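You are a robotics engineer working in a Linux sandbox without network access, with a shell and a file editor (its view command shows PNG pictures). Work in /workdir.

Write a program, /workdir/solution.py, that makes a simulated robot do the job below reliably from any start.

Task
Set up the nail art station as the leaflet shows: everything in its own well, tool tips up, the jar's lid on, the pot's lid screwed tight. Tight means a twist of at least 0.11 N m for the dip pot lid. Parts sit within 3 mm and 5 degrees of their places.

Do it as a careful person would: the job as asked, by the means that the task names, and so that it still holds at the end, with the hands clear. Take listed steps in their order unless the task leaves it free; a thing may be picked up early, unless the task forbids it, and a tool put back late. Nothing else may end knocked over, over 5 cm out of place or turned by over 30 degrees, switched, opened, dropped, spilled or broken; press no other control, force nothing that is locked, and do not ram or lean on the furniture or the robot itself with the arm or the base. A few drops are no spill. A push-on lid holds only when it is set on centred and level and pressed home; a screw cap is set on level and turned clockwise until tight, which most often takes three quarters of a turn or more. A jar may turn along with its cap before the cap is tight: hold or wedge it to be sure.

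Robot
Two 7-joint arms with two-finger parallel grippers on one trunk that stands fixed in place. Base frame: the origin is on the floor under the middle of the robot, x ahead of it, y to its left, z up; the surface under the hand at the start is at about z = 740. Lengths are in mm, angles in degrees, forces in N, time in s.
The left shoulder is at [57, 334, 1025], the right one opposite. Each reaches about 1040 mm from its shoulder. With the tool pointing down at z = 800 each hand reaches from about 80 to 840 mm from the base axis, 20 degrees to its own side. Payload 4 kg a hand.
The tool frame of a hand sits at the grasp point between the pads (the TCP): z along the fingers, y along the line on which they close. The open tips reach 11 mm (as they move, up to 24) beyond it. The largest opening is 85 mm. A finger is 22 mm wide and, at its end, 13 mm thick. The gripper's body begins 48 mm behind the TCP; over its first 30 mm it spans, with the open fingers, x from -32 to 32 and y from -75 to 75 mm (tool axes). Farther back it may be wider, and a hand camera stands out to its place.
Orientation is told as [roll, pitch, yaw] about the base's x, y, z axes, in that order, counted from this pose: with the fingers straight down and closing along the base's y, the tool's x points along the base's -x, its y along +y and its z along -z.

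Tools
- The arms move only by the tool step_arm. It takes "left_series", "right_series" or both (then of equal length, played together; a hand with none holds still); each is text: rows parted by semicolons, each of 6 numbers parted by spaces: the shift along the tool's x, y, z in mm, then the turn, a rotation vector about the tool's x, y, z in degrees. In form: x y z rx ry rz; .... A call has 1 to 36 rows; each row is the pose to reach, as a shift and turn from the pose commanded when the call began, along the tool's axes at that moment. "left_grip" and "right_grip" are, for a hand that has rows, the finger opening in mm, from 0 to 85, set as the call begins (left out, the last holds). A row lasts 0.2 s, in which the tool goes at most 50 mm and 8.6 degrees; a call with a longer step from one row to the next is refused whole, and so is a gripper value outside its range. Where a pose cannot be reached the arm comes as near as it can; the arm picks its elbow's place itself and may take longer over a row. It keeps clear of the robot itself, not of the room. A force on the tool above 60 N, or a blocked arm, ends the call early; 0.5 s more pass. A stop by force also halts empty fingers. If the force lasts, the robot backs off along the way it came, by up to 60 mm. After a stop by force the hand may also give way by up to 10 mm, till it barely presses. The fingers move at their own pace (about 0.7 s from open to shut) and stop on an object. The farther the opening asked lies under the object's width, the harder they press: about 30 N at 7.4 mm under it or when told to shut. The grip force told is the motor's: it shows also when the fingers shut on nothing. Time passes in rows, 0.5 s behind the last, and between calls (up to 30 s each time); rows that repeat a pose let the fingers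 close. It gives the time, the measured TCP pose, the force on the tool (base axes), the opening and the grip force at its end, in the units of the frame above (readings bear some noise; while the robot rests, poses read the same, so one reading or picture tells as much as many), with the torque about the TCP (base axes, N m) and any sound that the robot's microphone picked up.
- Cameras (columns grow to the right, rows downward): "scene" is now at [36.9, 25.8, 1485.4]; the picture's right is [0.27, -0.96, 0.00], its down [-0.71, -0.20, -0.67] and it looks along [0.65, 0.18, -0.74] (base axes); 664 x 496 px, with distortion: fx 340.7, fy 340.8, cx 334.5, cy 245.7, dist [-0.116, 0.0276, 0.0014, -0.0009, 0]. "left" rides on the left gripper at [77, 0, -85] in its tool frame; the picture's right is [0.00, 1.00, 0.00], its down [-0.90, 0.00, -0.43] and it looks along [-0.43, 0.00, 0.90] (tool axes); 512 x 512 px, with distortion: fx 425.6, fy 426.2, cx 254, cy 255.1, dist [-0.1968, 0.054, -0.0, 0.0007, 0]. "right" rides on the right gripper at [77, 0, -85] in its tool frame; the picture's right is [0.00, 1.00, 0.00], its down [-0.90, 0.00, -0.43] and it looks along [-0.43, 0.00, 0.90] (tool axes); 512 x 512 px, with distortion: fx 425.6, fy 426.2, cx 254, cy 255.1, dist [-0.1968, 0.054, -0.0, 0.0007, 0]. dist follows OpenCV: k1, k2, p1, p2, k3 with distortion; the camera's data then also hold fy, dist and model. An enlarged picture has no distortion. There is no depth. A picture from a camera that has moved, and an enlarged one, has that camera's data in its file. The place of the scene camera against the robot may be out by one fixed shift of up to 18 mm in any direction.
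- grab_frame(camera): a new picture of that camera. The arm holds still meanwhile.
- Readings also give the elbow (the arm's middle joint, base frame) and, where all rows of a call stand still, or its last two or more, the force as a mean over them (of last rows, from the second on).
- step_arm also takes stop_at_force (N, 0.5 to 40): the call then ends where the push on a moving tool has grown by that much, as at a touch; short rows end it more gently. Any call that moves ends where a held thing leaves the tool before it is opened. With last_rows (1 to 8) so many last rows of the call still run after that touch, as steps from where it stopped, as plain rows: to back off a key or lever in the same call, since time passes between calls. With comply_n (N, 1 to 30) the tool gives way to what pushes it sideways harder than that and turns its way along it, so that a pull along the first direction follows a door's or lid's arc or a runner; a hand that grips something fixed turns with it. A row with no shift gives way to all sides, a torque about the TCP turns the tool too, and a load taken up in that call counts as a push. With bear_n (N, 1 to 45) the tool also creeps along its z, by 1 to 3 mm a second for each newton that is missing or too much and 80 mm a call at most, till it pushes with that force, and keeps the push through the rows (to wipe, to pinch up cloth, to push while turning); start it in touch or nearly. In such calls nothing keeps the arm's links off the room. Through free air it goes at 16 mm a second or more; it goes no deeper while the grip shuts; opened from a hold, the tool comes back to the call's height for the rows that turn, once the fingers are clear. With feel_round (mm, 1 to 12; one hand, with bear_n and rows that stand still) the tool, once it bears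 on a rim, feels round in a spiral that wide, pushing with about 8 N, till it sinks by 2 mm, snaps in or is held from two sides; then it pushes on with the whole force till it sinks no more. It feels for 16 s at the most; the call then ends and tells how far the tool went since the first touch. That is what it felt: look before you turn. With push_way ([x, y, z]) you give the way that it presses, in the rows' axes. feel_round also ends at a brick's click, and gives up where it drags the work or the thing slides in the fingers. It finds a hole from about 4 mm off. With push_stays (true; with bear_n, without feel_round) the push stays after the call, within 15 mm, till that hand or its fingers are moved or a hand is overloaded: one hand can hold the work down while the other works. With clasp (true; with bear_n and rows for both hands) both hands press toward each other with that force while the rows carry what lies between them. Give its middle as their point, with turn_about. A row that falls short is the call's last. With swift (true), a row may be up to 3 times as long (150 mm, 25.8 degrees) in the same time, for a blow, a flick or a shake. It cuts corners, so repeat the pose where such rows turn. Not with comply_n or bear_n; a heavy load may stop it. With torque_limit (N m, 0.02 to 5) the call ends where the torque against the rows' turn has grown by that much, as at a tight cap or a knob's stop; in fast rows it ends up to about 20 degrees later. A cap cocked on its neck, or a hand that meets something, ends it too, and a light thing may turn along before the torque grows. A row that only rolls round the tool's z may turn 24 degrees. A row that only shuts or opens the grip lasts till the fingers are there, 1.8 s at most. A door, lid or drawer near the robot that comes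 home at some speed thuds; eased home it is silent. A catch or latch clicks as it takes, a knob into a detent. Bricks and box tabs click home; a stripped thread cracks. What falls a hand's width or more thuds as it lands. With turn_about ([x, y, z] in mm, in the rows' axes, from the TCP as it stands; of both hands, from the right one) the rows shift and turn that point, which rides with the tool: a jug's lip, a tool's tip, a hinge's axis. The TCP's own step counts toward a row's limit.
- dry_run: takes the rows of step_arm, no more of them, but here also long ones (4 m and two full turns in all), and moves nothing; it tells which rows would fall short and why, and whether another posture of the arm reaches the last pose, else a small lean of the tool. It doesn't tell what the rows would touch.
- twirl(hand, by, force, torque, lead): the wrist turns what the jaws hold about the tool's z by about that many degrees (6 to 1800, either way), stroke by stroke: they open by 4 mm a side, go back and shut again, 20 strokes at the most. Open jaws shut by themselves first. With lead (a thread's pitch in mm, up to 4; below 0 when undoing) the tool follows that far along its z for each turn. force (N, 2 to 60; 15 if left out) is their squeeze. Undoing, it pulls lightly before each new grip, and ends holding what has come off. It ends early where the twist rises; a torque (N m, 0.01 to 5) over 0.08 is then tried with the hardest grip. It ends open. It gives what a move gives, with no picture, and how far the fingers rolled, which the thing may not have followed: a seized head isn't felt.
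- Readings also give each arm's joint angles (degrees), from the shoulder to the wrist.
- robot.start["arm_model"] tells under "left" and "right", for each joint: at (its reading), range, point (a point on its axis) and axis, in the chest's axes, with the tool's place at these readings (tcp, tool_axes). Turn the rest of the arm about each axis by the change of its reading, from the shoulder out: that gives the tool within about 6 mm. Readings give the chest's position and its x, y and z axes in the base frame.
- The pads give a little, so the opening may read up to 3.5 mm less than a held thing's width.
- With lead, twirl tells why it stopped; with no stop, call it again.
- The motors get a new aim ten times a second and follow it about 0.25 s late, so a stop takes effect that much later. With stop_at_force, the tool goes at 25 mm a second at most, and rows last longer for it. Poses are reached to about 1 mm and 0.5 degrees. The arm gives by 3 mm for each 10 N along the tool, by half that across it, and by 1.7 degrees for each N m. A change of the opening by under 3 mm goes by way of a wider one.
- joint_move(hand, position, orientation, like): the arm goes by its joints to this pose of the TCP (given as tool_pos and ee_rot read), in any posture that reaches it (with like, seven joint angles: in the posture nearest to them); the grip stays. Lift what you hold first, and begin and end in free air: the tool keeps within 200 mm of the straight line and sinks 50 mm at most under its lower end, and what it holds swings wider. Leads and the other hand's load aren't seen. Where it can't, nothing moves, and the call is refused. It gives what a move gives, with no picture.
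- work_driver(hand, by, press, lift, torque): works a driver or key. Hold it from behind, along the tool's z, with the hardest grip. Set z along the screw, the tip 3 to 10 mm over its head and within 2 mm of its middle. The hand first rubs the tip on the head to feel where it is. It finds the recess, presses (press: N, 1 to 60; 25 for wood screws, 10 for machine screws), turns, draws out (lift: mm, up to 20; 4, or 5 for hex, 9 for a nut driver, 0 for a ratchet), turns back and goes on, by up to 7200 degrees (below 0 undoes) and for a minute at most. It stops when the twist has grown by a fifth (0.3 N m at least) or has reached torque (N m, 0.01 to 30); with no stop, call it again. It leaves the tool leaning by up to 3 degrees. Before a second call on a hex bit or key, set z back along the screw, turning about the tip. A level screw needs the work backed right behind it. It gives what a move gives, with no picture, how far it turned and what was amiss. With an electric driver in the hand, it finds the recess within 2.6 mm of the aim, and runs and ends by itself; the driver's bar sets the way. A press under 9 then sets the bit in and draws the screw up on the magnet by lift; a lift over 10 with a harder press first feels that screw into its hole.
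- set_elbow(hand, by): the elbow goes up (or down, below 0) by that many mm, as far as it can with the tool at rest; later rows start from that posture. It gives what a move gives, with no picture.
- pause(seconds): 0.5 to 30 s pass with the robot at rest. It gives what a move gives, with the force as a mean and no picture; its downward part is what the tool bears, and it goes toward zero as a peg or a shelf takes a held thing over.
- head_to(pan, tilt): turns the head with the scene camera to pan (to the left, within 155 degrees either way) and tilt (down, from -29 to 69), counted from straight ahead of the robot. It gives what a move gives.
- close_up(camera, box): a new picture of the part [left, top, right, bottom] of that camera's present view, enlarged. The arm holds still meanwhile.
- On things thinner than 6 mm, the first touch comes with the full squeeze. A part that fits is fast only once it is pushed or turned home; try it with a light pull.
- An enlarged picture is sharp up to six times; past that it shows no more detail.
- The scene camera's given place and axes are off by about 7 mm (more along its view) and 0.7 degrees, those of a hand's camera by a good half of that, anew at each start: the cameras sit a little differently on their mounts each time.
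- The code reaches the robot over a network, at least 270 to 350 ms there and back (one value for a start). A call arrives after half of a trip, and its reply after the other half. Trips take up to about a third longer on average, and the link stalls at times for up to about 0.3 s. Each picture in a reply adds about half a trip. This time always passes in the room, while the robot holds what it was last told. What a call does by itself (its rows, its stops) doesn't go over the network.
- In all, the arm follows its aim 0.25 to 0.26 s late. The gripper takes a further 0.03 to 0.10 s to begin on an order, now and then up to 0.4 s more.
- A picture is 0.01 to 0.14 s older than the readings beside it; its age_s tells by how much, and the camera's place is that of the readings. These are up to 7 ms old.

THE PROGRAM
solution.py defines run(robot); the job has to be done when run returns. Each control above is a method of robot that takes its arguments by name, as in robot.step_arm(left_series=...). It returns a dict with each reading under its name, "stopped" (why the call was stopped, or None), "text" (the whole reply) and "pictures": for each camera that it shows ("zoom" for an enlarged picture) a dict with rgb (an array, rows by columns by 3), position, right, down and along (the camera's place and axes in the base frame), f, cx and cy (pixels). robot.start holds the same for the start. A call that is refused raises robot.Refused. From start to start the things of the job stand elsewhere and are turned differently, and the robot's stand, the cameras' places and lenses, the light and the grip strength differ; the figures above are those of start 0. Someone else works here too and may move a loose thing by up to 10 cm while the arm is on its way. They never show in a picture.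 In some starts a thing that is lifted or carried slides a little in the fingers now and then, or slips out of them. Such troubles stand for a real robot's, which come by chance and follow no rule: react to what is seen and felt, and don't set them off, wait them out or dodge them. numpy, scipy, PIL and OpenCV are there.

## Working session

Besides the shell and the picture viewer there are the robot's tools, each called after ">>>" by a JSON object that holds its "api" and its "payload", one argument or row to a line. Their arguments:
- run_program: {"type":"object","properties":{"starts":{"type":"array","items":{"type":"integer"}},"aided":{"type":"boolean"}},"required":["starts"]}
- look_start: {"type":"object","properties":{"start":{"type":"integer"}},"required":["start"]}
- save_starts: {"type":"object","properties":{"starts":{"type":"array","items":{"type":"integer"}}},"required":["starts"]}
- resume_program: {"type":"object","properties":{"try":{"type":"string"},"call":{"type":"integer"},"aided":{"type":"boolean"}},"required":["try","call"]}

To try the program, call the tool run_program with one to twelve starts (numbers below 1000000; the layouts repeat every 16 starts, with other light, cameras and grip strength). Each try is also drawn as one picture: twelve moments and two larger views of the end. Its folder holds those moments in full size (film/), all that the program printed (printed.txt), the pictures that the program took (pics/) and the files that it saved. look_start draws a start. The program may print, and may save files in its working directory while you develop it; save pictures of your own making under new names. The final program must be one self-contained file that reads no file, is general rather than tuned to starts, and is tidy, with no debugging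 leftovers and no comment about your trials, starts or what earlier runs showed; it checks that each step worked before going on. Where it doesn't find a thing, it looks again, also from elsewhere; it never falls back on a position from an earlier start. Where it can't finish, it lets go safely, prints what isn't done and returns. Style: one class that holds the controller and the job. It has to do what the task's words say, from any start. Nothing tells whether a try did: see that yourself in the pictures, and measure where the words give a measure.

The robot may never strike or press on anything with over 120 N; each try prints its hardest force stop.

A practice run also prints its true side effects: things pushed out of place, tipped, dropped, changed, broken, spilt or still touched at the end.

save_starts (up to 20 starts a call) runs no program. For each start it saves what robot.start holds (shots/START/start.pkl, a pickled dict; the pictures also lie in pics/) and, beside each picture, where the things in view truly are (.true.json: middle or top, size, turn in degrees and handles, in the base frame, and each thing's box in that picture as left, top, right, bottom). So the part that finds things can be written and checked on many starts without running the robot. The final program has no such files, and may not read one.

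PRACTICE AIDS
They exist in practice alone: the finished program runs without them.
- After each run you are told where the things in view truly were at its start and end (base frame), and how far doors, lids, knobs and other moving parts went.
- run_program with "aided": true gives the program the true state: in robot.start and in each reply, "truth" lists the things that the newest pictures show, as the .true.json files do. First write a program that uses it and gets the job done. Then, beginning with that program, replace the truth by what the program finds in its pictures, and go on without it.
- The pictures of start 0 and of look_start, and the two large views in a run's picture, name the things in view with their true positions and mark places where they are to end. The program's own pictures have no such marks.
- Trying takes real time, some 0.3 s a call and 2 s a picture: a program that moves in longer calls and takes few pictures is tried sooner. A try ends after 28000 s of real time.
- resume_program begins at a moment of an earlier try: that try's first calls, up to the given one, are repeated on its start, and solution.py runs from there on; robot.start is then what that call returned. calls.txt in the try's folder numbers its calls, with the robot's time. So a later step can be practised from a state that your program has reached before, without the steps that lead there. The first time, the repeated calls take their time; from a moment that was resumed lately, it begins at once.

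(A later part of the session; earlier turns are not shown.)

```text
truly, at the end (base frame, mm): desk organiser middle [498.0, 90.0, 757.0], turned -90.0 degrees; amber polish bottle middle [457.0, 208.0, 794.0], turned 40.0 degrees; ivory polish bottle middle [456.0, 155.0, 794.0], turned 0.0 degrees; jade polish bottle middle [456.0, 102.0, 794.0], turned -1.0 degrees; cocoa polish bottle middle [455.0, 50.0, 794.0], turned -83.0 degrees; mixing saucer middle [459.0, -17.0, 776.0], turned -90.0 degrees; dip pot middle [539.0, 199.0, 784.0], turned -91.0 degrees; wipes jar middle [538.0, 122.0, 783.0], turned 103.0 degrees; wipes jar lid middle [538.0, 122.0, 820.0], turned 21.0 degrees; marbling tool middle [543.0, 50.0, 813.0], turned -120.0 degrees; striping brush middle [543.0, 10.0, 816.0], turned -105.0 degrees; flat brush middle [543.0, -30.0, 811.0], turned -89.0 degrees; dip pot lid middle [539.0, 199.0, 814.0], turned 9.0 degrees; wrist rest middle [433.0, -470.0, 757.0], turned -92.0 degrees; teal mailer right inner wall middle [493.0, 554.0, 741.0], turned to -0.0 degrees (shut 90.0, open 0.0); teal mailer right wall top middle [493.0, 585.0, 741.0], turned to -0.0 degrees (shut 90.0, open 0.0)
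truly, parts that move: teal mailer right inner wall turns from 90 (shut) to 0 (open) degrees: -0 at the start, -0 to -0 on the way, -0 at the end; teal mailer right wall top turns from 90 (shut) to 0 (open) degrees: -0 at the start, -0 to -0 on the way, -0 at the end; teal mailer right outer wall turns from 90 (shut) to 0 (open) degrees: -0 at the start, -0 to -0 on the way, -0 at the end; teal mailer right lid wing turns from 90 (shut) to 0 (open) degrees: 0 at the start, 0 to 0 on the way, 0 at the end
Could not put away (saucer) - it was moved
The station is set up.

start 135: the program ran to its end; ended at 801 s after 326 calls; force stops 0; side effects: none; picture: runs/043_start135/film.png
truly, at the start (base frame, mm): desk organiser middle [439.0, 12.0, 757.0], turned -92.0 degrees; amber polish bottle middle [450.0, -282.0, 778.0], turned 170.0 degrees; ivory polish bottle middle [453.0, -194.0, 778.0], turned 138.0 degrees; jade polish bottle middle [335.0, -182.0, 778.0], turned 85.0 degrees; cocoa polish bottle middle [650.0, -160.0, 778.0], turned 26.0 degrees; mixing saucer middle [597.0, -16.0, 749.0], turned -110.0 degrees; dip pot middle [628.0, 311.0, 772.0], turned 13.0 degrees; wipes jar middle [585.0, 439.0, 769.0], turned 137.0 degrees; wipes jar lid middle [330.0, 241.0, 755.0], turned -110.0 degrees; marbling tool middle [494.0, 270.0, 758.0], turned -64.0 degrees; striping brush middle [514.0, 236.0, 758.0], turned -64.0 degrees; flat brush middle [475.0, 306.0, 758.0], turned -64.0 degrees; dip pot lid middle [350.0, -256.0, 747.0], turned -97.0 degrees; brush rest middle [483.0, 265.0, 749.0], turned -64.0 degrees; pleated filter middle [498.0, -465.0, 750.0], turned -94.0 degrees; fan guard middle [623.0, -520.0, 751.0],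 turned -88.0 degrees
truly, at the end (base frame, mm): desk organiser middle [439.0, 12.0, 757.0], turned -93.0 degrees; amber polish bottle middle [403.0, 131.0, 794.0], turned -163.0 degrees; ivory polish bottle middle [400.0, 78.0, 794.0], turned 178.0 degrees; jade polish bottle middle [398.0, 26.0, 794.0], turned 178.0 degrees; cocoa polish bottle middle [396.0, -26.0, 794.0], turned 53.0 degrees; mixing saucer middle [395.0, -94.0, 776.0], turned -92.0 degrees; dip pot middle [485.0, 120.0, 784.0], turned -92.0 degrees; wipes jar middle [481.0, 43.0, 783.0], turned 104.0 degrees; wipes jar lid middle [480.0, 42.0, 820.0], turned -114.0 degrees; marbling tool middle [483.0, -30.0, 813.0], turned -123.0 degrees; striping brush middle [481.0, -70.0, 816.0], turned -122.0 degrees; flat brush middle [478.0, -110.0, 811.0], turned -93.0 degrees; dip pot lid middle [485.0, 120.0, 814.0], turned 96.0 degrees; teal mailer right outer wall middle [443.0, 566.0, 741.0], turned to -0.0 degrees (shut 90.0, open 0.0); wrist rest middle [383.0, -520.0, 757.0], turned -92.0 degrees; teal mailer right wall top middle [443.0, 535.0, 741.0], turned to -0.0 degrees (shut 90.0, open 0.0)
truly, parts that move: teal mailer right outer wall turns from 90 (shut) to 0 (open) degrees: -0 at the start, -0 to -0 on the way, -0 at the end; teal mailer right wall top turns from 90 (shut) to 0 (open) degrees: -0 at the start, -0 to -0 on the way, -0 at the end; teal mailer right inner wall turns from 90 (shut) to 0 (open) degrees: -0 at the start, -0 to -0 on the way, -0 at the end; teal mailer right lid wing turns from 90 (shut) to 0 (open) degrees: 0 at the start, 0 to 0 on the way, 0 at the end; teal mailer right back ear turns from 90 (shut) to 0 (open) degrees: 0 at the start, 0 to 0 on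 the way, 0 at the end
The station is set up.

start 137: the program ran to its end; ended at 812 s after 319 calls; force stops 0; side effects: none; picture: runs/043_start137/film.png
truly, at the start (base frame, mm): desk organiser middle [427.0, 93.0, 757.0], turned -98.0 degrees; amber polish bottle middle [498.0, -157.0, 778.0], turned -90.0 degrees; ivory polish bottle middle [551.0, -111.0, 778.0], turned 106.0 degrees; jade polish bottle middle [469.0, -256.0, 778.0], turned 32.0 degrees; cocoa polish bottle middle [347.0, -115.0, 778.0], turned -94.0 degrees; mixing saucer middle [698.0, -156.0, 749.0], turned -52.0 degrees; dip pot middle [677.0, 276.0, 772.0], turned 91.0 degrees; wipes jar middle [570.0, 481.0, 769.0], turned 113.0 degrees; wipes jar lid middle [589.0, 194.0, 755.0], turned -52.0 degrees; marbling tool middle [489.0, 345.0, 758.0], turned -100.0 degrees; striping brush middle [485.0, 305.0, 758.0], turned -100.0 degrees; flat brush middle [494.0, 385.0, 758.0], turned -100.0 degrees; dip pot lid middle [582.0, 17.0, 747.0], turned -133.0 degrees; brush rest middle [477.0, 347.0, 749.0], turned -100.0 degrees; pleated filter middle [498.0, -415.0, 750.0], turned -94.0 degrees
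truly, at the end (base frame, mm): desk organiser middle [427.0, 93.0, 757.0], turned -98.0 degrees; amber polish bottle middle [401.0, 216.0, 794.0], turned -83.0 degrees; ivory polish bottle middle [395.0, 162.0, 794.0], turned 173.0 degrees; jade polish bottle middle [387.0, 111.0, 794.0], turned 82.0 degrees; cocoa polish bottle middle [380.0, 60.0, 794.0], turned -56.0 degrees; mixing saucer middle [374.0, -8.0, 776.0], turned -98.0 degrees; dip pot middle [482.0, 197.0, 784.0], turned 82.0 degrees; wipes jar middle [471.0, 119.0, 783.0], turned 91.0 degrees; wipes jar lid middle [472.0, 120.0, 820.0], turned -43.0 degrees; marbling tool middle [466.0, 48.0, 813.0], turned -98.0 degrees; striping brush middle [461.0, 8.0, 816.0], turned -113.0 degrees; flat brush middle [456.0, -32.0, 811.0], turned -98.0 degrees; dip pot lid middle [482.0, 197.0, 814.0], turned 71.0 degrees; pleated filter middle [498.0, -530.0, 750.0], turned -85.0 degrees; teal mailer right inner wall middle [443.0, 555.0, 741.0], turned to -0.0 degrees (shut 90.0, open 0.0); teal mailer right wall top middle [443.0, 585.0, 741.0], turned to -0.0 degrees (shut 90.0, open 0.0)
truly, parts that move: teal mailer right inner wall turns from 90 (shut) to 0 (open) degrees: -0 at the start, -0 to -0 on the way, -0 at the end; teal mailer right wall top turns from 90 (shut) to 0 (open) degrees: -0 at the start, -0 to -0 on the way, -0 at the end; teal mailer right outer wall turns from 90 (shut) to 0 (open) degrees: -0 at the start, -0 to -0 on the way, -0 at the end; teal mailer right back ear turns from 90 (shut) to 0 (open) degrees: 0 at the start, 0 to 0 on the way, 0 at the end; teal mailer right lid wing turns from 90 (shut) to 0 (open) degrees: 0 at the start, 0 to 0 on the way, 0 at the end
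The station is set up.

start 138: the program ran to its end; ended at 983 s after 402 calls; force stops 0; side effects: none; picture: runs/043_start138/film.png
truly, at the start (base frame, mm): desk organiser middle [501.0, 65.0, 757.0], turned -89.0 degrees; amber polish bottle middle [732.0, -230.0, 778.0], turned 64.0 degrees; ivory polish bottle middle [414.0, -289.0, 778.0], turned 72.0 degrees; jade polish bottle middle [363.0, 57.0, 778.0], turned -122.0 degrees; cocoa polish bottle middle [658.0, -25.0, 778.0], turned -76.0 degrees; mixing saucer middle [443.0, -179.0, 749.0], turned -85.0 degrees; dip pot middle [679.0, -106.0, 772.0], turned 99.0 degrees; wipes jar middle [669.0, 431.0, 769.0], turned -115.0 degrees; wipes jar lid middle [543.0, -188.0, 755.0], turned -164.0 degrees; marbling tool middle [536.0, 301.0, 758.0], turned -95.0 degrees; striping brush middle [536.0, 261.0, 758.0], turned -95.0 degrees; flat brush middle [539.0, 341.0, 758.0], turned -95.0 degrees; dip pot lid middle [532.0, -278.0, 747.0], turned 173.0 degrees; brush rest middle [525.0, 302.0, 749.0], turned -95.0 degrees; pleated filter middle [548.0, -465.0, 750.0], turned -94.0 degrees; wrist rest middle [433.0, -520.0, 757.0], turned -92.0 degrees
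truly, at the end (base frame, mm): desk organiser middle [501.0, 65.0, 757.0], turned -89.0 degrees; amber polish bottle middle [456.0, 181.0, 794.0], turned 95.0 degrees; ivory polish bottle middle [458.0, 128.0, 794.0], turned -177.0 degrees; jade polish bottle middle [459.0, 77.0, 794.0], turned -88.0 degrees; cocoa polish bottle middle [460.0, 24.0, 794.0], turned -59.0 degrees; mixing saucer middle [463.0, -43.0, 776.0], turned -89.0 degrees; dip pot middle [539.0, 176.0, 784.0], turned 92.0 degrees; wipes jar middle [540.0, 99.0, 783.0], turned -145.0 degrees; wipes jar lid middle [540.0, 99.0, 820.0], turned -148.0 degrees; marbling tool middle [547.0, 26.0, 813.0], turned -119.0 degrees; striping brush middle [548.0, -14.0, 816.0], turned -104.0 degrees; flat brush middle [548.0, -54.0, 811.0], turned -88.0 degrees; dip pot lid middle [539.0, 176.0, 814.0], turned 8.0 degrees; wrist rest middle [433.0, -520.0, 757.0], turned -92.0 degrees; teal mailer right outer wall middle [493.0, 566.0, 741.0], turned to -0.0 degrees (shut 90.0, open 0.0); teal mailer right wall top middle [493.0, 535.0, 741.0], turned to -0.0 degrees (shut 90.0, open 0.0)
truly, parts that move: teal mailer right outer wall turns from 90 (shut) to 0 (open) degrees: -0 at the start, -0 to -0 on the way, -0 at the end; teal mailer right wall top turns from 90 (shut) to 0 (open) degrees: -0 at the start, -0 to -0 on the way, -0 at the end; teal mailer right front ear turns from 90 (shut) to 0 (open) degrees: -0 at the start, -0 to -0 on the way, -0 at the end; teal mailer right lid wing turns from 90 (shut) to 0 (open) degrees: 0 at the start, 0 to 0 on the way, 0 at the end; teal mailer right back ear turns from 90 (shut) to 0 (open) degrees: 0 at the start, 0 to 0 on the way, 0 at the end; teal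 mailer right inner wall turns from 90 (shut) to 0 (open) degrees: -0 at the start, -0 to -0 on the way, -0 at the end
Could not put away (pot lid) - it was moved
Could not put away (saucer) - it slipped out of the fingers
The station is set up.

start 152: the program ran to its end; ended at 308 s after 119 calls; force stops 0; side effects: st pot lid is still touched; picture: runs/043_start152/film.png
truly, at the start (base frame, mm): desk organiser middle [517.0, 100.0, 757.0], turned 0.0 degrees; amber polish bottle middle [383.0, -105.0, 778.0], turned 163.0 degrees; ivory polish bottle middle [567.0, -58.0, 778.0], turned 36.0 degrees; jade polish bottle middle [652.0, -161.0, 778.0], turned -123.0 degrees; cocoa polish bottle middle [505.0, -233.0, 778.0], turned 92.0 degrees; mixing saucer middle [486.0, -158.0, 749.0], turned 24.0 degrees; dip pot middle [682.0, 277.0, 772.0], turned 38.0 degrees; wipes jar middle [852.0, 305.0, 769.0], turned 9.0 degrees; wipes jar lid middle [582.0, 403.0, 755.0], turned 10.0 degrees; marbling tool middle [429.0, 305.0, 758.0], turned -85.0 degrees; striping brush middle [436.0, 266.0, 758.0], turned -85.0 degrees; flat brush middle [423.0, 345.0, 758.0], turned -85.0 degrees; dip pot lid middle [612.0, -258.0, 747.0], turned 119.0 degrees; brush rest middle [417.0, 304.0, 749.0], turned -85.0 degrees; teal mailer right inner wall middle [493.0, 504.0, 741.0], turned to -0.0 degrees (shut 90.0, open 0.0); teal mailer right wall top middle [493.0, 535.0, 741.0], turned to -0.0 degrees (shut 90.0, open 0.0)
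truly, at the end (base frame, mm): desk organiser middle [517.0, 100.0, 757.0], turned 0.0 degrees; amber polish bottle middle [383.0, -105.0, 778.0], turned 163.0 degrees; ivory polish bottle middle [567.0, -58.0, 778.0], turned 36.0 degrees; jade polish bottle middle [652.0, -161.0, 778.0], turned -123.0 degrees; cocoa polish bottle middle [505.0, -233.0, 778.0], turned 92.0 degrees; mixing saucer middle [486.0, -158.0, 749.0], turned 24.0 degrees; dip pot middle [406.0, 139.0, 851.0], turned 30.0 degrees; wipes jar middle [485.0, 141.0, 783.0], turned 118.0 degrees; wipes jar lid middle [484.0, 141.0, 820.0], turned -19.0 degrees; marbling tool middle [429.0, 305.0, 758.0], turned -85.0 degrees; striping brush middle [436.0, 266.0, 758.0], turned -85.0 degrees; flat brush middle [423.0, 345.0, 758.0], turned -85.0 degrees; dip pot lid middle [406.0, 138.0, 886.0], turned -151.0 degrees; brush rest middle [417.0, 304.0, 749.0], turned -85.0 degrees; teal mailer right outer wall middle [493.0, 565.0, 741.0], turned to -0.0 degrees (shut 90.0, open 0.0); teal mailer right wall top middle [493.0, 535.0, 741.0], turned to -0.0 degrees (shut 90.0, open 0.0)
truly, parts that move: teal mailer right inner wall turns from 90 (shut) to 0 (open) degrees: -0 at the start, -0 to -0 on the way, -0 at the end; teal mailer right wall top turns from 90 (shut) to 0 (open) degrees: -0 at the start, -0 to -0 on the way, -0 at the end; teal mailer right outer wall turns from 90 (shut) to 0 (open) degrees: -0 at the start, -0 to -0 on the way, -0 at the end; teal mailer right front ear turns from 90 (shut) to 0 (open) degrees: -0 at the start, -0 to -0 on the way, -0 at the end; teal mailer right back ear turns from 90 (shut) to 0 (open) degrees: 0 at the start, 0 to 0 on the way, 0 at the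 end
ay (cocoa) - 'pot'
Could not put away (cocoa) - 'pot'
Could not put away (cocoa) - 'pot'
Could not put away (cocoa) - 'pot'
Could not put away (cocoa) - 'pot'
Could not put away (jade) - 'pot'
Could not put away (jade) - 'pot'
Could not put away (jade) - 'pot'
Could not put away (jade) - 'pot'
Could not put away (jade) - 'pot'
Could not put away (jade) - 'pot'
Could not put away (jade) - 'pot'
Could not put away (jade) - 'pot'
Could not put away (ivory) - 'pot'
Could not put away (ivory) - 'pot'
Could not put away (ivory) - 'pot'
Could not put away (ivory) - 'pot'
Could not put away (ivory) - 'pot'
Could not put away (ivory) - 'pot'
Could not put away (ivory) - 'pot'
Could not put away (ivory) - 'pot'
Could not put away (amber) - 'pot'
Could not put away (amber) - 'pot'
Could not put away (amber) - 'pot'
Could not put away (amber) - 'pot'
Could not put away (amber) - 'pot'
Could not put away (amber) - 'pot'
Could not put away (amber) - 'pot'
Could not put away (amber) - 'pot'
Could not put away (flat brush) - 'pot'
Could not put away (flat brush) - 'pot'
Could not put away (flat brush) - 'pot'
Could not put away (flat brush) - 'pot'
Could not put away (flat brush) - 'pot'
Could not put away (flat brush) - 'pot'
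Could not put away (flat brush) - 'pot'
Could not put away (flat brush) - 'pot'
Could not put away (striping brush) - 'pot'
Could not put away (striping brush) - 'pot'
Could not put away (striping brush) - 'pot'
Could not put away (striping brush) - 'pot'
Could not put away (striping brush) - 'pot'
Could not put away (striping brush) - 'pot'
Could not put away (striping brush) - 'pot'
Could not put away (striping brush) - 'pot'
Could not put away (marbling tool) - 'pot'
Could not put away (marbling tool) - 'pot'
Could not put away (marbling tool) - 'pot'
Could not put away (marbling tool) - 'pot'
Could not put away (marbling tool) - 'pot'
Could not put away (marbling tool) - 'pot'
Could not put away (marbling tool) - 'pot'
Could not put away (marbling tool) - 'pot'
Could not inspect - 'pot'
Could not inspect - 'pot'
Could not inspect - 'pot'
Could not inspect - 'pot'
Could not inspect - 'pot'
Could not inspect - 'pot'
Could not inspect - 'pot'
Could not inspect - 'pot'
Could not park (left) - 'pot'
Could not park (left) - 'pot'
Could not park (left) - 'pot'
Could not park (right) - 'pot'
Could not park (right) - 'pot'
Could not park (right) - 'pot'
Not done: pot, pot lid, saucer, cocoa, jade, ivory, amber, flat brush, striping brush, marbling tool.
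```

```bash
cd /workdir; ls runs | tail -15; cat runs/043_start152/printed.txt | head -60; cat runs/043_start152/calls.txt | tail -50
```

```text
042_start125
042_start126
042_start136
043_start127
043_start128
043_start129
043_start130
043_start131
043_start132
043_start133
043_start134
043_start135
043_start137
043_start138
043_start152
Could not put away (jar) - it was moved
Could not put away (pot lid) - the pot was not seen
Could not put away (pot) - 'pot'
Could not put away (pot) - 'pot'
Could not put away (pot) - 'pot'
Could not put away (pot) - 'pot'
Could not put away (pot) - 'pot'
Could not put away (pot) - 'pot'
Could not put away (pot) - 'pot'
Could not put away (saucer) - 'pot'
Could not put away (saucer) - 'pot'
Could not put away (saucer) - 'pot'
Could not put away (saucer) - 'pot'
Could not put away (saucer) - 'pot'
Could not put away (saucer) - 'pot'
Could not put away (saucer) - 'pot'
Could not put away (saucer) - 'pot'
Could not put away (cocoa) - 'pot'
Could not put away (cocoa) - 'pot'
Could not put away (cocoa) - 'pot'
Could not put away (cocoa) - 'pot'
Could not put away (cocoa) - 'pot'
Could not put away (cocoa) - 'pot'
Could not put away (cocoa) - 'pot'
Could not put away (cocoa) - 'pot'
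Could not put away (jade) - 'pot'
Could not put away (jade) - 'pot'
Could not put away (jade) - 'pot'
Could not put away (jade) - 'pot'
Could not put away (jade) - 'pot'
Could not put away (jade) - 'pot'
Could not put away (jade) - 'pot'
Could not put away (jade) - 'pot'
Could not put away (ivory) - 'pot'
Could not put away (ivory) - 'pot'
Could not put away (ivory) - 'pot'
Could not put away (ivory) - 'pot'
Could not put away (ivory) - 'pot'
Could not put away (ivory) - 'pot'
Could not put away (ivory) - 'pot'
Could not put away (ivory) - 'pot'
Could not put away (amber) - 'pot'
Could not put away (amber) - 'pot'
Could not put away (amber) - 'pot'
Could not put away (amber) - 'pot'
Could not put away (amber) - 'pot'
Could not put away (amber) - 'pot'
Could not put away (amber) - 'pot'
Could not put away (amber) - 'pot'
Could not put away (flat brush) - 'pot'
Could not put away (flat brush) - 'pot'
Could not put away (flat brush) - 'pot'
Could not put away (flat brush) - 'pot'
Could not put away (flat brush) - 'pot'
Could not put away (flat brush) - 'pot'
Could not put away (flat brush) - 'pot'
Could not put away (flat brush) - 'pot'
Could not put away (striping brush) - 'pot'
Could not put away (striping brush) - 'pot'
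Could not put away (striping brush) - 'pot'
70 202.6 s step_arm
71 203.7 s step_arm
72 204.8 s step_arm
73 205.8 s step_arm
74 206.9 s step_arm
75 211.4 s step_arm
76 212.7 s step_arm
77 214.3 s step_arm
78 214.7 s grab_frame
79 220.3 s step_arm
80 220.6 s grab_frame
81 224.6 s step_arm
82 226.2 s step_arm
83 227.3 s step_arm
84 227.6 s grab_frame
85 230.0 s step_arm
86 230.3 s grab_frame
87 232.2 s step_arm
88 238.8 s step_arm
89 239.1 s grab_frame
90 241.5 s step_arm
91 243.5 s step_arm
92 247.7 s step_arm
93 251.8 s step_arm
94 253.5 s step_arm
95 255.1 s step_arm
96 255.5 s grab_frame
97 261.8 s step_arm
98 265.7 s step_arm
99 266.1 s grab_frame
100 270.4 s step_arm
101 272.0 s step_arm
102 272.4 s grab_frame
103 274.8 s step_arm
104 275.1 s grab_frame
105 277.4 s step_arm
106 285.1 s step_arm
107 286.1 s step_arm
108 286.5 s grab_frame
109 289.0 s step_arm
110 291.0 s step_arm
111 292.1 s step_arm
112 293.1 s step_arm
113 295.7 s step_arm
114 296.8 s step_arm
115 299.6 s step_arm
116 300.7 s step_arm
117 303.4 s step_arm
118 307.0 s step_arm
119 307.3 s grab_frame
```

```bash
cd /workdir/dev; wc -l p*.py; cat p5_robot.py
```

```text
  153 p1_model.py
   74 p2_parts.py
  557 p3_vision.py
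  107 p4_hand.py
 1042 p5_robot.py
 1933 total
# ---------------------------------------------------------------------------------- the robot

SEEN = 0.5          # the least score at which a part counts as found
TIGHT = 0.2         # the twist, in N m, to which the pot's lid is screwed; the task asks for 0.11
PITCH = 3.0         # of the pot's thread
SLIDE = 22.0        # how far a carried part may slide in the fingers and still clear everything
TRIES = 8           # for each part


class Setback(Exception):
    """A step did not work out."""


class Station:
    """The controller and the job."""

    def __init__(self, robot):
        self.robot = robot
        self.readings = dict(robot.start)
        chest, arms = np.array(robot.start["chest position"]), robot.start["arm_model"]
        self.shoulders = {hand: chest + arms[hand]["point"][1] for hand in SIDES}
        self.mounts = dict.fromkeys(SIDES, MOUNT)
        self.scene_error = np.eye(4)        # from the head camera's given pose to its real one
        self.desk = DESK
        self.organiser = None
        self.leaflets = []
        self.rest = None                    # the pose of the rest on which the tools lie
        self.ground = np.zeros((0, 3))      # spots that look like the desk
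        self.shelf = np.zeros((0, 3))       # those of them on which a part can safely be set down
        self.models = dict(PARTS)
        self.places = {}        # where each part was last seen
        self.last_seen = {}     # the same for parts that have gone missing
        self.unsearched = {}    # for a missing part: the spots at which no hand has looked for it yet
        self.held = {}          # for a hand that holds a part: its name, its pose in the hand, and the opening
        self.seated = set()     # the parts that have been put in their places
        self.relayed = set()    # the parts that have been set down on their way
        self.snags = []         # a hand's poses for grips that came to nothing
        self.mirages = []       # parts that the head took to be where a hand then did not find them

    # ------------------------------------------------------------------------------ readings

    def call(self, control, **arguments):
        """Works one of the robot's controls, and tells why it stopped early if it did."""
        try:
            reply = getattr(self.robot, control)(**arguments)
        except self.robot.Refused as refusal:
            raise Setback(f"a move was refused: {refusal}") from refusal
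        self.readings.update(reply)
        return reply["stopped"]

    def tool(self, hand):
        pose = shift(*self.readings[f"{hand}_tool_pos"])
        pose[:3, :3] = Rotation.from_euler("xyz", self.readings[f"{hand}_ee_rot"], degrees=True).as_matrix()
        return pose @ DOWN

    def width(self, hand):
        return self.readings[f"{hand}_width"]

    def load(self, hand):
        """The pose of the part that a hand holds."""
        return self.tool(hand) @ self.held[hand][1]

    # ----------------------------------------------------------------------- what stands where

    def parts_but(self, names):
        return [(self.models[name], pose) for name, pose in self.places.items() if name not in names]

    def obstacles(self, *names):
        """Points on all that stands on the desk, but for these parts."""
        things = [(ORGANISER, self.organiser), *((LEAFLET, pose) for pose in self.leaflets)]
        if self.rest is not None and not set(names) & set(TOOLS):
            things.append((REST, self.rest))
        return np.vstack([apply(pose, model.skin) for model, pose in things + self.parts_but(names)])

    def blockers(self, *names):
        """What may hide a thing from a camera, but for the things named."""
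        things = self.parts_but(names)
        things += [(self.models[name], self.load(hand)) for hand, (name, *_) in self.held.items() if name not in names]
        if "organiser" not in names:
            things.append((ORGANISER, self.organiser))
        return [(body, pose, 1.5) for model, pose in things for body in model.solids]

    def target(self, name):
        """Where the leaflet puts a part."""
        if name in LIDS:
            vessel, height = LIDS[name]
            return self.places[vessel] @ shift(z=height)
        x, y, _, depth = WELLS[name]
        return self.organiser @ shift(x, y, TOP - depth)

    def vacant(self, name, pose):
        """Whether a part could be here, given what else is."""
        middle = apply(pose, self.models[name].solids[0].middle)
        for leaflet in self.leaflets:
            x, y, _ = apply(inv(leaflet), middle)
            if abs(x) < 210 and y > 0:
                return False
        if sunk(self.organiser, apply(pose, self.models[name].skin)) > 4:
            return False
        others = self.parts_but([name, LIDS[name][0]] if name in LIDS else [name])
        return all(gap(model.solids, where, middle[None]) > 3 for model, where in others)

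    # -------------------------------------------------------------------------------- moving

    def play(self, hand, poses, grip=None, **options):
        """Moves a hand through these poses, and tells why it stopped early if it did."""
        if grip is not None:
            options[f"{hand}_grip"] = float(np.clip(grip, 0, 85))
        for first in range(0, len(poses), 30):
            back = inv(self.tool(hand))
            if first and norm((back @ poses[first - 1])[:3, 3]) > 15:
                raise Setback("the arm fell short")
            rows = (" ".join(f"{value:.2f}" for value in vector_of(back @ pose)) for pose in poses[first:first + 30])
            stopped = self.call("step_arm", **{f"{hand}_series": ";".join(rows)}, **options)
            if self.slipped(hand):
                raise Setback("it slipped out of the fingers")
            if stopped:
                return stopped
        return None

    def slipped(self, hand):
        return hand in self.held and self.width(hand) < self.held[hand][2] - 4

    def move(self, hand, goal, grip=None, pace=40.0):
        """Moves a hand straight to a pose through free air."""
        stopped = self.play(hand, line(self.tool(hand), goal, pace), grip)
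        if stopped:
            raise Setback(stopped)

    def settle(self, hand, goal, within=0.8):
        """Moves a hand straight to a pose and corrects what it falls short by."""
        for _ in range(4):
            error = vector_of(inv(self.tool(hand)) @ goal)
            if norm(error[:3]) < within and norm(error[3:]) < 0.5 * within + 0.2:
                return
            self.move(hand, goal, pace=20.0)
        if norm((self.tool(hand) - goal)[:3, 3]) > within + 2.5:
            raise Setback("the arm fell short")

    def feel(self, hand, goal, force, pace):
        """Moves a hand straight to a pose until it touches something; tells whether it did."""
        return self.play(hand, line(self.tool(hand), goal, pace), stop_at_force=force) is not None

    def grip(self, hand, width):
        self.play(hand, [self.tool(hand)], grip=width)

    def path(self, hand, goal):
        """Poses on the way to a goal that keep the wrist off its stops, with the fingers down in between if need be."""
        start, shoulder, pace = self.tool(hand), self.shoulders[hand], 20 if hand in self.held else 40
        for first, last in ((start, goal), (drawn_in(shoulder, start), drawn_in(shoulder, goal))):
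            head, tail = [start, *line(start, first, pace)], line(last, goal, pace)
            roll = 180 - SIDES[hand] * self.readings[f"{hand}_joint angles"][6]
            for pose in [*head, *between(first, last, 24), *tail]:
                roll += wrap(posture(shoulder, pose)[2] - roll)
            poses = [*head, *line(first, last, pace, -360 * (roll // 360)), *tail]
            stretch, bend, _ = np.max([posture(shoulder, pose) for pose in poses], axis=0)
            if stretch < 722 and bend < 112:
                break
        return poses

    def route(self, hand, goal, width):
        """Poses that lead a hand over everything to a spot above the goal; a load stays as low as it can."""
        path = self.path(hand, goal)
        groups = [(hand_bodies(width), np.eye(4))]
        if hand in self.held:
            name, inside, _ = self.held[hand]
            groups += [(self.models[name].solids, shift(z=slide) @ inside) for slide in (0, SLIDE)]
        corners = np.vstack([apply(inside, body.corners) for bodies, inside in groups for body in bodies])
        points = np.zeros((0, 3)) if self.organiser is None else self.obstacles()
        low = (hand in self.held and {*self.places, *self.seated, name} == set(PARTS)
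               and np.ptp([tilt_of(pose) for pose in path]) < 20)

        def clear_height(pose):
            height = self.desk + (2 if low else 90) - (corners @ pose[2, :3]).min()
            if not low or pose is path[0]:
                height = max(height, pose[2, 3])
            while height < self.desk + 400 and any(gap(bodies, shift(z=height - pose[2, 3]) @ pose @ inside, points)
                                                   < 12 for bodies, inside in groups):
                height += 4
            return height

        heights = maximum_filter1d([clear_height(pose) for pose in path], 3)
        heights[-1] = max(heights[-1], goal[2, 3])
        heights = np.minimum(np.maximum.accumulate(heights), np.maximum.accumulate(heights[::-1])[::-1])
        return [shift(z=height - pose[2, 3]) @ pose for pose, height in zip(path, heights)]

    def travel(self, hand, goal, grip=None, within=3.0):
        """Takes a hand to a pose by rising, crossing over, and coming down; with a load it goes slowly."""
        poses = self.route(hand, goal, max(self.width(hand), grip or 0))
        rows = line(self.tool(hand), poses[0], 20)
        for one, other in zip(poses, poses[1:]):
            rows += line(one, other, 22 if hand in self.held else 44)
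        stopped = self.play(hand, rows, grip)
        if stopped:
            raise Setback(stopped)
        self.settle(hand, goal, within)

    def twisted(self, hand):
        swivel, pitch, twist, _, _, bend, _ = self.readings[f"{hand}_joint angles"]
        return abs(swivel) > 80 or pitch < 0 or abs(twist) > 100 or bend < 0

    def park(self, hand):
        """Takes a hand out of the other's way and out of the head's view, and untwists its arm."""
        side = SIDES[hand]
        goal = hand_pose([460, 560 * side, self.desk + 280], 180)
        if norm((self.tool(hand) - goal)[:3, 3]) < 20:
            return
        with suppress(Setback):
            self.travel(hand, goal, within=8.0)
        astray = norm((self.tool(hand) - goal)[:3, 3]) > 20
        if (astray or self.twisted(hand)) and hand not in self.held and self.tool(hand)[2, 3] > self.desk + 220:
            self.call("joint_move", hand=hand, position=goal[:3, 3].tolist(), orientation=[0, 0, 180],
                      like=[15 * side, 25, -20 * side, 85, 10 * side, 75, -20 * side])
        elif astray:
            self.move(hand, shift(z=60) @ self.tool(hand))
            raise Setback("an arm could not get out of the way")

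    def reach_out(self, hand, goal, grip=None):
        self.park(OTHER[hand])
        self.travel(hand, goal, grip)

    # -------------------------------------------------------------------------------- seeing

    def bare_desk(self, camera):
        """The spots on the desk that neither the organiser nor a leaflet hides from a camera."""
        if self.organiser is None:
            return self.ground
        things = [(ORGANISER.solids[0], self.organiser, 20), *((LEAFLET.solids[0], pose, 20) for pose in self.leaflets)]
        return self.ground[~hidden(camera[:3, 3], self.ground, things)]

    def look(self, hand):
        """A new picture from a hand's camera."""
        picture = self.robot.grab_frame(camera=hand)["pictures"][hand]
        pose = self.tool(hand) @ self.mounts[hand]
        view = make_view(picture, pose, self.bare_desk(pose))
        view.blockers = [(body, self.tool(hand), 1.5) for body in hand_bodies(self.width(hand))[:4]]
        view.blockers += [(body, self.tool(OTHER[hand]), 3.0) for body in hand_bodies(self.width(OTHER[hand]))]
        return view

    def look_closely(self, hand, view, point):
        """An enlarged picture of a point in a hand camera's present view."""
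        middle = np.clip(project(view, point), 43, view.size - 44)
        box = np.r_[middle - 43, middle + 43].astype(int).tolist()
        picture = self.robot.close_up(camera=hand, box=box)["pictures"]["zoom"]
        return make_view(picture, view.pose, self.bare_desk(view.pose))

    def survey(self):
        """Three enlarged pictures of the desk from the head, with the arms out of the way."""
        for hand in SIDES:
            self.park(hand)
        self.call("head_to", pan=3, tilt=55)
        lens, views = self.robot.start["pictures"]["scene"], []
        for column in (-1, 0, 1):
            box = np.array([column - 1, -0.78, column + 1, 0.78]) * 0.45 * lens["f"] + [lens["cx"], lens["cy"]] * 2
            box = np.clip(box, 0, [*lens["rgb"].shape[1::-1]] * 2).astype(int).tolist()
            picture = self.robot.close_up(camera="scene", box=box)["pictures"]["zoom"]
            pose = self.scene_error @ camera_pose(picture)
            views.append(make_view(picture, pose, self.bare_desk(pose)))
        return views

    def find_organiser(self, views):
        """The organiser's pose in these pictures, wherever it stands."""
        box, blockers, fits = np.array([-150, 150, -80, 80]), self.blockers("organiser"), []
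        for rough in stencil(views, "wood", sheet(WORK_AREA, 5, self.desk + TOP), box, box + [-30, 30, -30, 30]):
            view = min(views, key=lambda view: norm(project(view, rough[:3, 3]) - view.size / 2))
            attitudes = [turn(z=bearing(rough[:, 0]) + yaw) for yaw in (-2, 0, 2, 178, 180, 182)]
            for pose in search(view, ORGANISER, attitudes, grid(24, 3) + rough[:3, 3] - TOP * UP, keep=3):
                fits.append(refine_level([view], ORGANISER, pose, blockers, reach=4, rise=3))
        fit = max(fits, key=lambda fit: fit.score + fit.support, default=None)
        if fit is None or max(fit.score, fit.support - 0.2) < SEEN:     # uneven light takes from its colour
            raise Setback("the organiser is not in view")
        return fit.pose

    def seek_organiser(self, views):
        """The organiser's pose in the head's pictures, or failing that as a free hand sees it from above."""
        with suppress(Setback):
            return self.find_organiser(views)
        for hand in (hand for hand in SIDES if hand not in self.held):
            pose = shift(510, 100 * SIDES[hand])
            with suppress(Setback):
                for _ in range(2):      # the second picture shows all of it
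                    self.reach_out(hand, shift(x=-30) @ hand_pose([*pose[:2, 3], self.desk + 330], 180, -25))
< truncated lines 289-748 >
...and))
        goal = pose @ inv(self.held[hand][1])
        self.settle(hand, shift(z=20) @ goal, within=3.0)
        touched = (self.feel(hand, shift(z=5) @ goal, force=3, pace=5)
                   or self.feel(hand, shift(z=-12) @ goal, force=2.5, pace=1))
        if not touched and self.held[hand][0] not in TOOLS:     # a tool swings in the fingers before it bears
            self.shelf = self.shelf[norm(self.shelf - pose[:3, 3], axis=1) > 80]
            raise Setback("there is nothing under it")
        self.release(hand)

    def put_aside(self, hand):
        """Sets a held part down on a free spot, from which it can go on to its place if there is one."""
        name, poses = self.held[hand][0], list(islice(self.restings(hand), 90))
        if not poses:
            raise Setback("there is no room to set it down")
        pose = next((pose for pose in poses if self.plan(name, pose)), poses[0])
        self.set_down(hand, pose)
        self.relayed.add(name)
        self.places[name] = pose
        if abs(wrap(tilt_of(pose), 90)) > 6:
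            self.lose(name, pose)

    def let_go(self, hand):
        """Lowers a held part onto whatever is under it and leaves it there."""
        name = self.held[hand][0]
        drop = apply(self.load(hand), self.models[name].corners)[:, 2].min() - self.desk + 10
        touched = self.feel(hand, shift(z=-drop) @ self.tool(hand), force=3, pace=4)
        if not touched and not (norm(self.ground - self.load(hand)[:3, 3], axis=1) < 40).any():
            raise Setback("there is nothing under it")
        self.release(hand)
        self.lose(name, self.places[name])

    def meeting(self, giver, inside, most=90):
        """The pose in which a hand holds a part out to the other; both lean alike, this one by so much at most."""
        side, way, lean = SIDES[giver], np.sign(inside[0, 2]), (180 - tilt_of(inside)) / 2
        return hand_pose([450, 70 * side, self.desk + 225], 90 * side * way, -min(lean, most) * way)

    def hand_over(self, giver):
        """Passes a part that is held round its waist to the other hand, which takes it by its upper end.

        The two hands close at right angles, so that between them they centre it both ways.
        """
        name, inside, _ = self.held[giver]
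        taker, model = OTHER[giver], self.models[name]
        self.reach_out(giver, self.meeting(giver, inside, most=46))
        self.settle(giver, self.meeting(giver, inside), within=3.0)
        self.sight_load(giver, self.look(giver))
        pose = self.load(giver)
        across = bearing(np.cross(self.tool(giver)[:3, 1], pose[:3, 2]) @ pose[:3, :3])
        goal = min((pose @ grasp_on(name, across + yaw) for yaw in (90, -90)),
                   key=lambda goal: strain(self.shoulders[taker], goal))
        self.travel(taker, goal @ shift(z=model.tips - model.height - 50), grip=min(model.width + 26, 72))
        self.settle(taker, goal @ shift(z=model.tips - model.height - 10), within=1.5)
        if self.feel(taker, goal, force=5, pace=5):
            raise Setback("the hands met")
        self.settle(taker, goal, within=0.9)
        self.close(taker, name, self.load(giver), model.width)
        del self.held[giver]
        self.grip(giver, girth(model) + 24)
        self.move(giver, self.tool(giver) @ shift(z=-80), pace=25)
        self.park(giver)
        return taker

    def follow(self, organiser):
        """Takes note of the organiser's new pose; what stands in it has gone along."""
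        for name in self.seated & set(self.places):
            self.places[name] = organiser @ inv(self.organiser) @ self.places[name]
        self.organiser = organiser

    def line_up(self, hand, rim):
        """Holds a part over its place and looks at both; gives the part's pose in that place."""
        name = self.held[hand][0]
        for _ in range(3):
            cost, by = self.settings(hand, name, inv(self.held[hand][1]), self.target(name), self.obstacles())
            if cost == np.inf:
                raise Setback("it cannot be set in its place as it is held")
            over = shift(z=rim + (65 if name in LIDS else 45)) @ self.target(name) @ turn(z=by)
            self.reach_out(hand, over @ inv(self.held[hand][1]))
            view = self.look(hand)
            if self.sight_load(hand, view) > 5:
                raise Setback("it has swung in the fingers")
            try:
                self.follow(self.sight_organiser(view))
            except Setback:
                self.resurvey()
                continue
            if norm((self.target(name) - self.load(hand))[:2, 3]) < 12:
                if name in LIDS:
                    self.sight_vessel(view, LIDS[name][0])
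                return self.target(name) @ turn(z=by)
        raise Setback("it could not be lined up with its place")

    def sight_vessel(self, view, name):
        """Finds just where the jar or the pot stands under its lid."""
        fit = polish([view], self.models[name], self.places[name], self.blockers(name), 2.5, rise=0.5)
        if fit.support < 0.4:
            self.lose(name, self.places[name])
            raise Setback(f"the {name} was not seen")
        self.places[name] = fit.pose

    def lower(self, hand, place, rim, seat):
        """Lowers a held part gently until it touches; tells how far over its place it is then."""
        goal = place @ inv(self.held[hand][1])
        if self.load(hand)[2, 3] - place[2, 3] > rim + 12:
            self.settle(hand, shift(z=rim + 30) @ goal, within=4.0)
            if self.feel(hand, shift(z=rim + 3) @ goal, force=4, pace=5):
                return self.load(hand)[2, 3] - place[2, 3]
        self.settle(hand, shift(z=rim + 3) @ goal, within=0.7)
        heights = [rim + 2]
        while heights[-1] > seat - 4:
            heights.append(heights[-1] - (3.5 if seat + 5 < heights[-1] < rim - 3 else 0.8))
        start = shift(z=goal[2, 3] - self.tool(hand)[2, 3]) @ self.tool(hand)
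        self.play(hand, [shift(z=height) @ start for height in heights], stop_at_force=2.5)
        return self.load(hand)[2, 3] - place[2, 3]

    def insert(self, hand, rim, seat=0.0):
        """Finds a held part's way in: over its place, it rests at seat when it is in, and at rim if not."""
        for reach, count in ((0, 2), (1.2, 4), (2.2, 7), (1.2, 4)):
            place = self.line_up(hand, rim)
            for index in range(count + 1):
                nudge = apply(turn(z=360 * index / count), [reach * (index > 0), 0, 0])
                height = self.lower(hand, shift(*nudge) @ place, rim, seat)
                if height < (rim + seat) / 2:
                    return height
                if height > rim + 2:
                    name, _, width = self.held[hand]        # it touched early, so it has slid in the fingers
                    slid = inv(self.tool(hand)) @ shift(z=rim - height) @ self.load(hand)
                    self.held[hand] = name, slid, width
        raise Setback("it did not go in")

    def press(self, hand, force):
        """Pushes a held part down until it bears with this force."""
        self.feel(hand, shift(z=-20) @ self.tool(hand), force=force, pace=1.2)

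    def screw(self, hand):
        """Sets the pot's lid on its thread and turns it until the twist is well over what counts as tight."""
        self.insert(hand, rim=8.4, seat=4.6)
        self.play(hand, [self.tool(hand)] * 5, bear_n=6)
        self.places["pot lid"] = self.load(hand)
        del self.held[hand]
        stopped = self.call("twirl", hand=hand, by=1000, force=30, torque=TIGHT, lead=PITCH)
        rolled = self.readings["fingers rolled"]
        tight = "torque asked for" in (stopped or "") and rolled > 250
        if tight:
            self.models["pot"] = CLOSED_POT
            self.seated.add("pot lid")
            del self.places["pot lid"]
        else:
            self.call("twirl", hand=hand, by=-min(rolled + 90, 720), force=40, lead=-PITCH)
        self.grip(hand, self.models["pot lid"].width + 22)
        self.withdraw(hand)
        if not tight:
            raise Setback("it did not screw down tight")

    # ------------------------------------------------------------------------------- the job

    def in_place(self, views, name):
        """Whether the pictures show a part in its place, however it is turned."""
        model, target = self.models[name], self.target(name)
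        yaw, blockers = bearing((inv(target) @ self.places[name])[:, 0]), self.blockers(name)
        if name in TOOLS:
            fit = refine_leaning(views, model, target @ turn(z=yaw), blockers)
        else:
            fit = surest(refine_level(views, model, target @ turn(z=yaw + by), blockers, reach=3, rise=0.5)
                         for by in ((0, -6, 6) if model.square else (0,)))
        if fit.support > 0.4 and norm(apply(inv(target) @ fit.pose, [0, 0, 25])[:2]) < 3:
            self.places[name] = fit.pose
            return True
        return False

    def askew(self, name, pose):
        """By how much a part at this pose is turned from how the leaflet shows it."""
        period = self.models[name].period
        return wrap(bearing((inv(self.target(name)) @ pose)[:, 0]), period) if period else 0.0

    def check(self, hand, name):
        """Looks whether a part sits in its place."""
        view = self.look(hand)
        self.follow(self.sight_organiser(view))
        if not self.in_place([view], name):
            self.seated.discard(name)
            raise Setback(f"the {name} does not sit in its place")
        self.seated.add(name)
        self.read_turn(view, name)
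        if name == "flat brush":
            pose = self.places[name]
            tip = self.look_closely(hand, view, apply(pose, BRISTLES.solids[0].middle))
            self.places[name] = pose @ turn(z=bristles_turn(tip, pose))

    def inspect(self):
        """Looks the whole station over from several sides, and takes note of what does not sit in its place."""
        middle = apply(self.organiser, [0, 0, TOP])
        hand, views = "left" if middle[1] > 0 else "right", []
        for view in self.views_round(hand, middle, ((-100, 310, 130), (0, 320, 110), (100, 310, 130), (180, 330, 60))):
            try:
                view.pose = self.organiser @ inv(self.sight_organiser(view)) @ view.pose
            except Setback:
                self.resurvey()
                raise
            views.append(view)
        if not views:
            raise Setback("the station cannot be looked over")
        for name in PARTS:
            shown = name in self.seated and name in self.places and not (name == "jar" and "jar lid" in self.seated)
            if shown and not self.in_place(views, name) and not any(self.in_place([view], name) for view in views):
                self.lose(name, self.places[name])

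    def true_up(self, name):
        """Sets a part upright in its well, and turns it so that it faces as in the leaflet."""
        hand = self.pick(name).hand
        upright = levelled(self.load(hand) @ PIVOT) @ inv(PIVOT)
        self.move(hand, upright @ turn(z=-self.askew(name, upright)) @ inv(self.held[hand][1]))
        self.release(hand)
        self.check(hand, name)

    def put_away(self, name):
        """Takes a part from where it is to its place."""
        way = self.pick(name)
        hand = way.hand
        if way.passed and (way.direct or name not in TOOLS):
            hand = self.hand_over(hand)
        if not way.direct:
            self.put_aside(hand)
            return
        if name == "pot lid":
            self.screw(hand)
            self.check(hand, "pot")
            return
        height = self.insert(hand, 7 if name in LIDS else WELLS[name][3])
        if name == "jar lid" or height > 2:
            self.press(hand, 20 if name == "jar lid" else 9)
        self.release(hand)
        self.check(hand, name)

    def recover(self):
        """Frees the hands after a setback: what they hold is set down, and they go up."""
        for hand in list(self.held):
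            if self.slipped(hand):
                self.lose(self.held[hand][0], self.load(hand))
                del self.held[hand]
        together = norm((self.tool("left") - self.tool("right"))[:3, 3]) < 150
        for hand in SIDES:
            if hand not in self.held and (together or self.tool(hand)[2, 3] < self.desk + 120):
                self.grip(hand, self.width(hand) + 12)
                self.withdraw(hand)
        for hand in list(self.held):
            with suppress(Setback):
                self.put_aside(hand)
            if hand in self.held:
                self.let_go(hand)
        for hand in filter(self.twisted, SIDES):
            self.park(hand)

    def attempt(self, action, *arguments):
        """Tries a step once, with free hands; tells whether it worked."""
        try:
            self.recover()
            action(*arguments)
            return True
        except (Setback, ArithmeticError, LookupError, ValueError) as setback:
            print(f"Could not {action.__name__.replace('_', ' ')}", *(f"({what})" for what in arguments), "-", setback)
            return False

    def crooked(self, name):
        """Whether a part that sits in its well leans there, or faces the wrong way."""
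        pose = self.places[name]
        return tilt_of(pose) > 1.9 or abs(self.askew(name, pose)) > (4.5 if name in SQUARE_BOTTLES else 2.5)

    def undone(self):
        """The parts that are not yet as the leaflet shows them, in its order."""
        return [name for name in PARTS if name not in self.seated or name in self.places and self.crooked(name)]

    def work(self):
        """Puts the parts away in the leaflet's order, until a last look finds nothing that can be bettered."""
        tries, inspected = dict.fromkeys([*PARTS, "inspection"], 0), False
        while True:
            ready = [name for name in self.undone()
                     if tries[name] < TRIES and (name not in LIDS or LIDS[name][0] in self.seated)]
            if ready:
                tries[ready[0]] += 1
                in_well = ready[0] in self.seated and ready[0] not in SQUARE_BOTTLES     # a well hides a bottle's turn
                self.attempt(self.true_up if in_well else self.put_away, ready[0])
                inspected = False
            elif inspected or tries["inspection"] == TRIES:
                return
            else:
                tries["inspection"] += 1
                inspected = self.attempt(self.inspect)

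    def run(self):
        """Does the job, takes the hands clear, and tells what is left undone."""
        if any(self.attempt(self.get_ready) for _ in range(3)):
            self.work()
        for hand in SIDES:
            any(self.attempt(self.park, hand) for _ in range(3))
        undone = self.undone()
        print(f"Not done: {', '.join(undone)}." if undone else "The station is set up.")


def run(robot):
    Station(robot).run()
```

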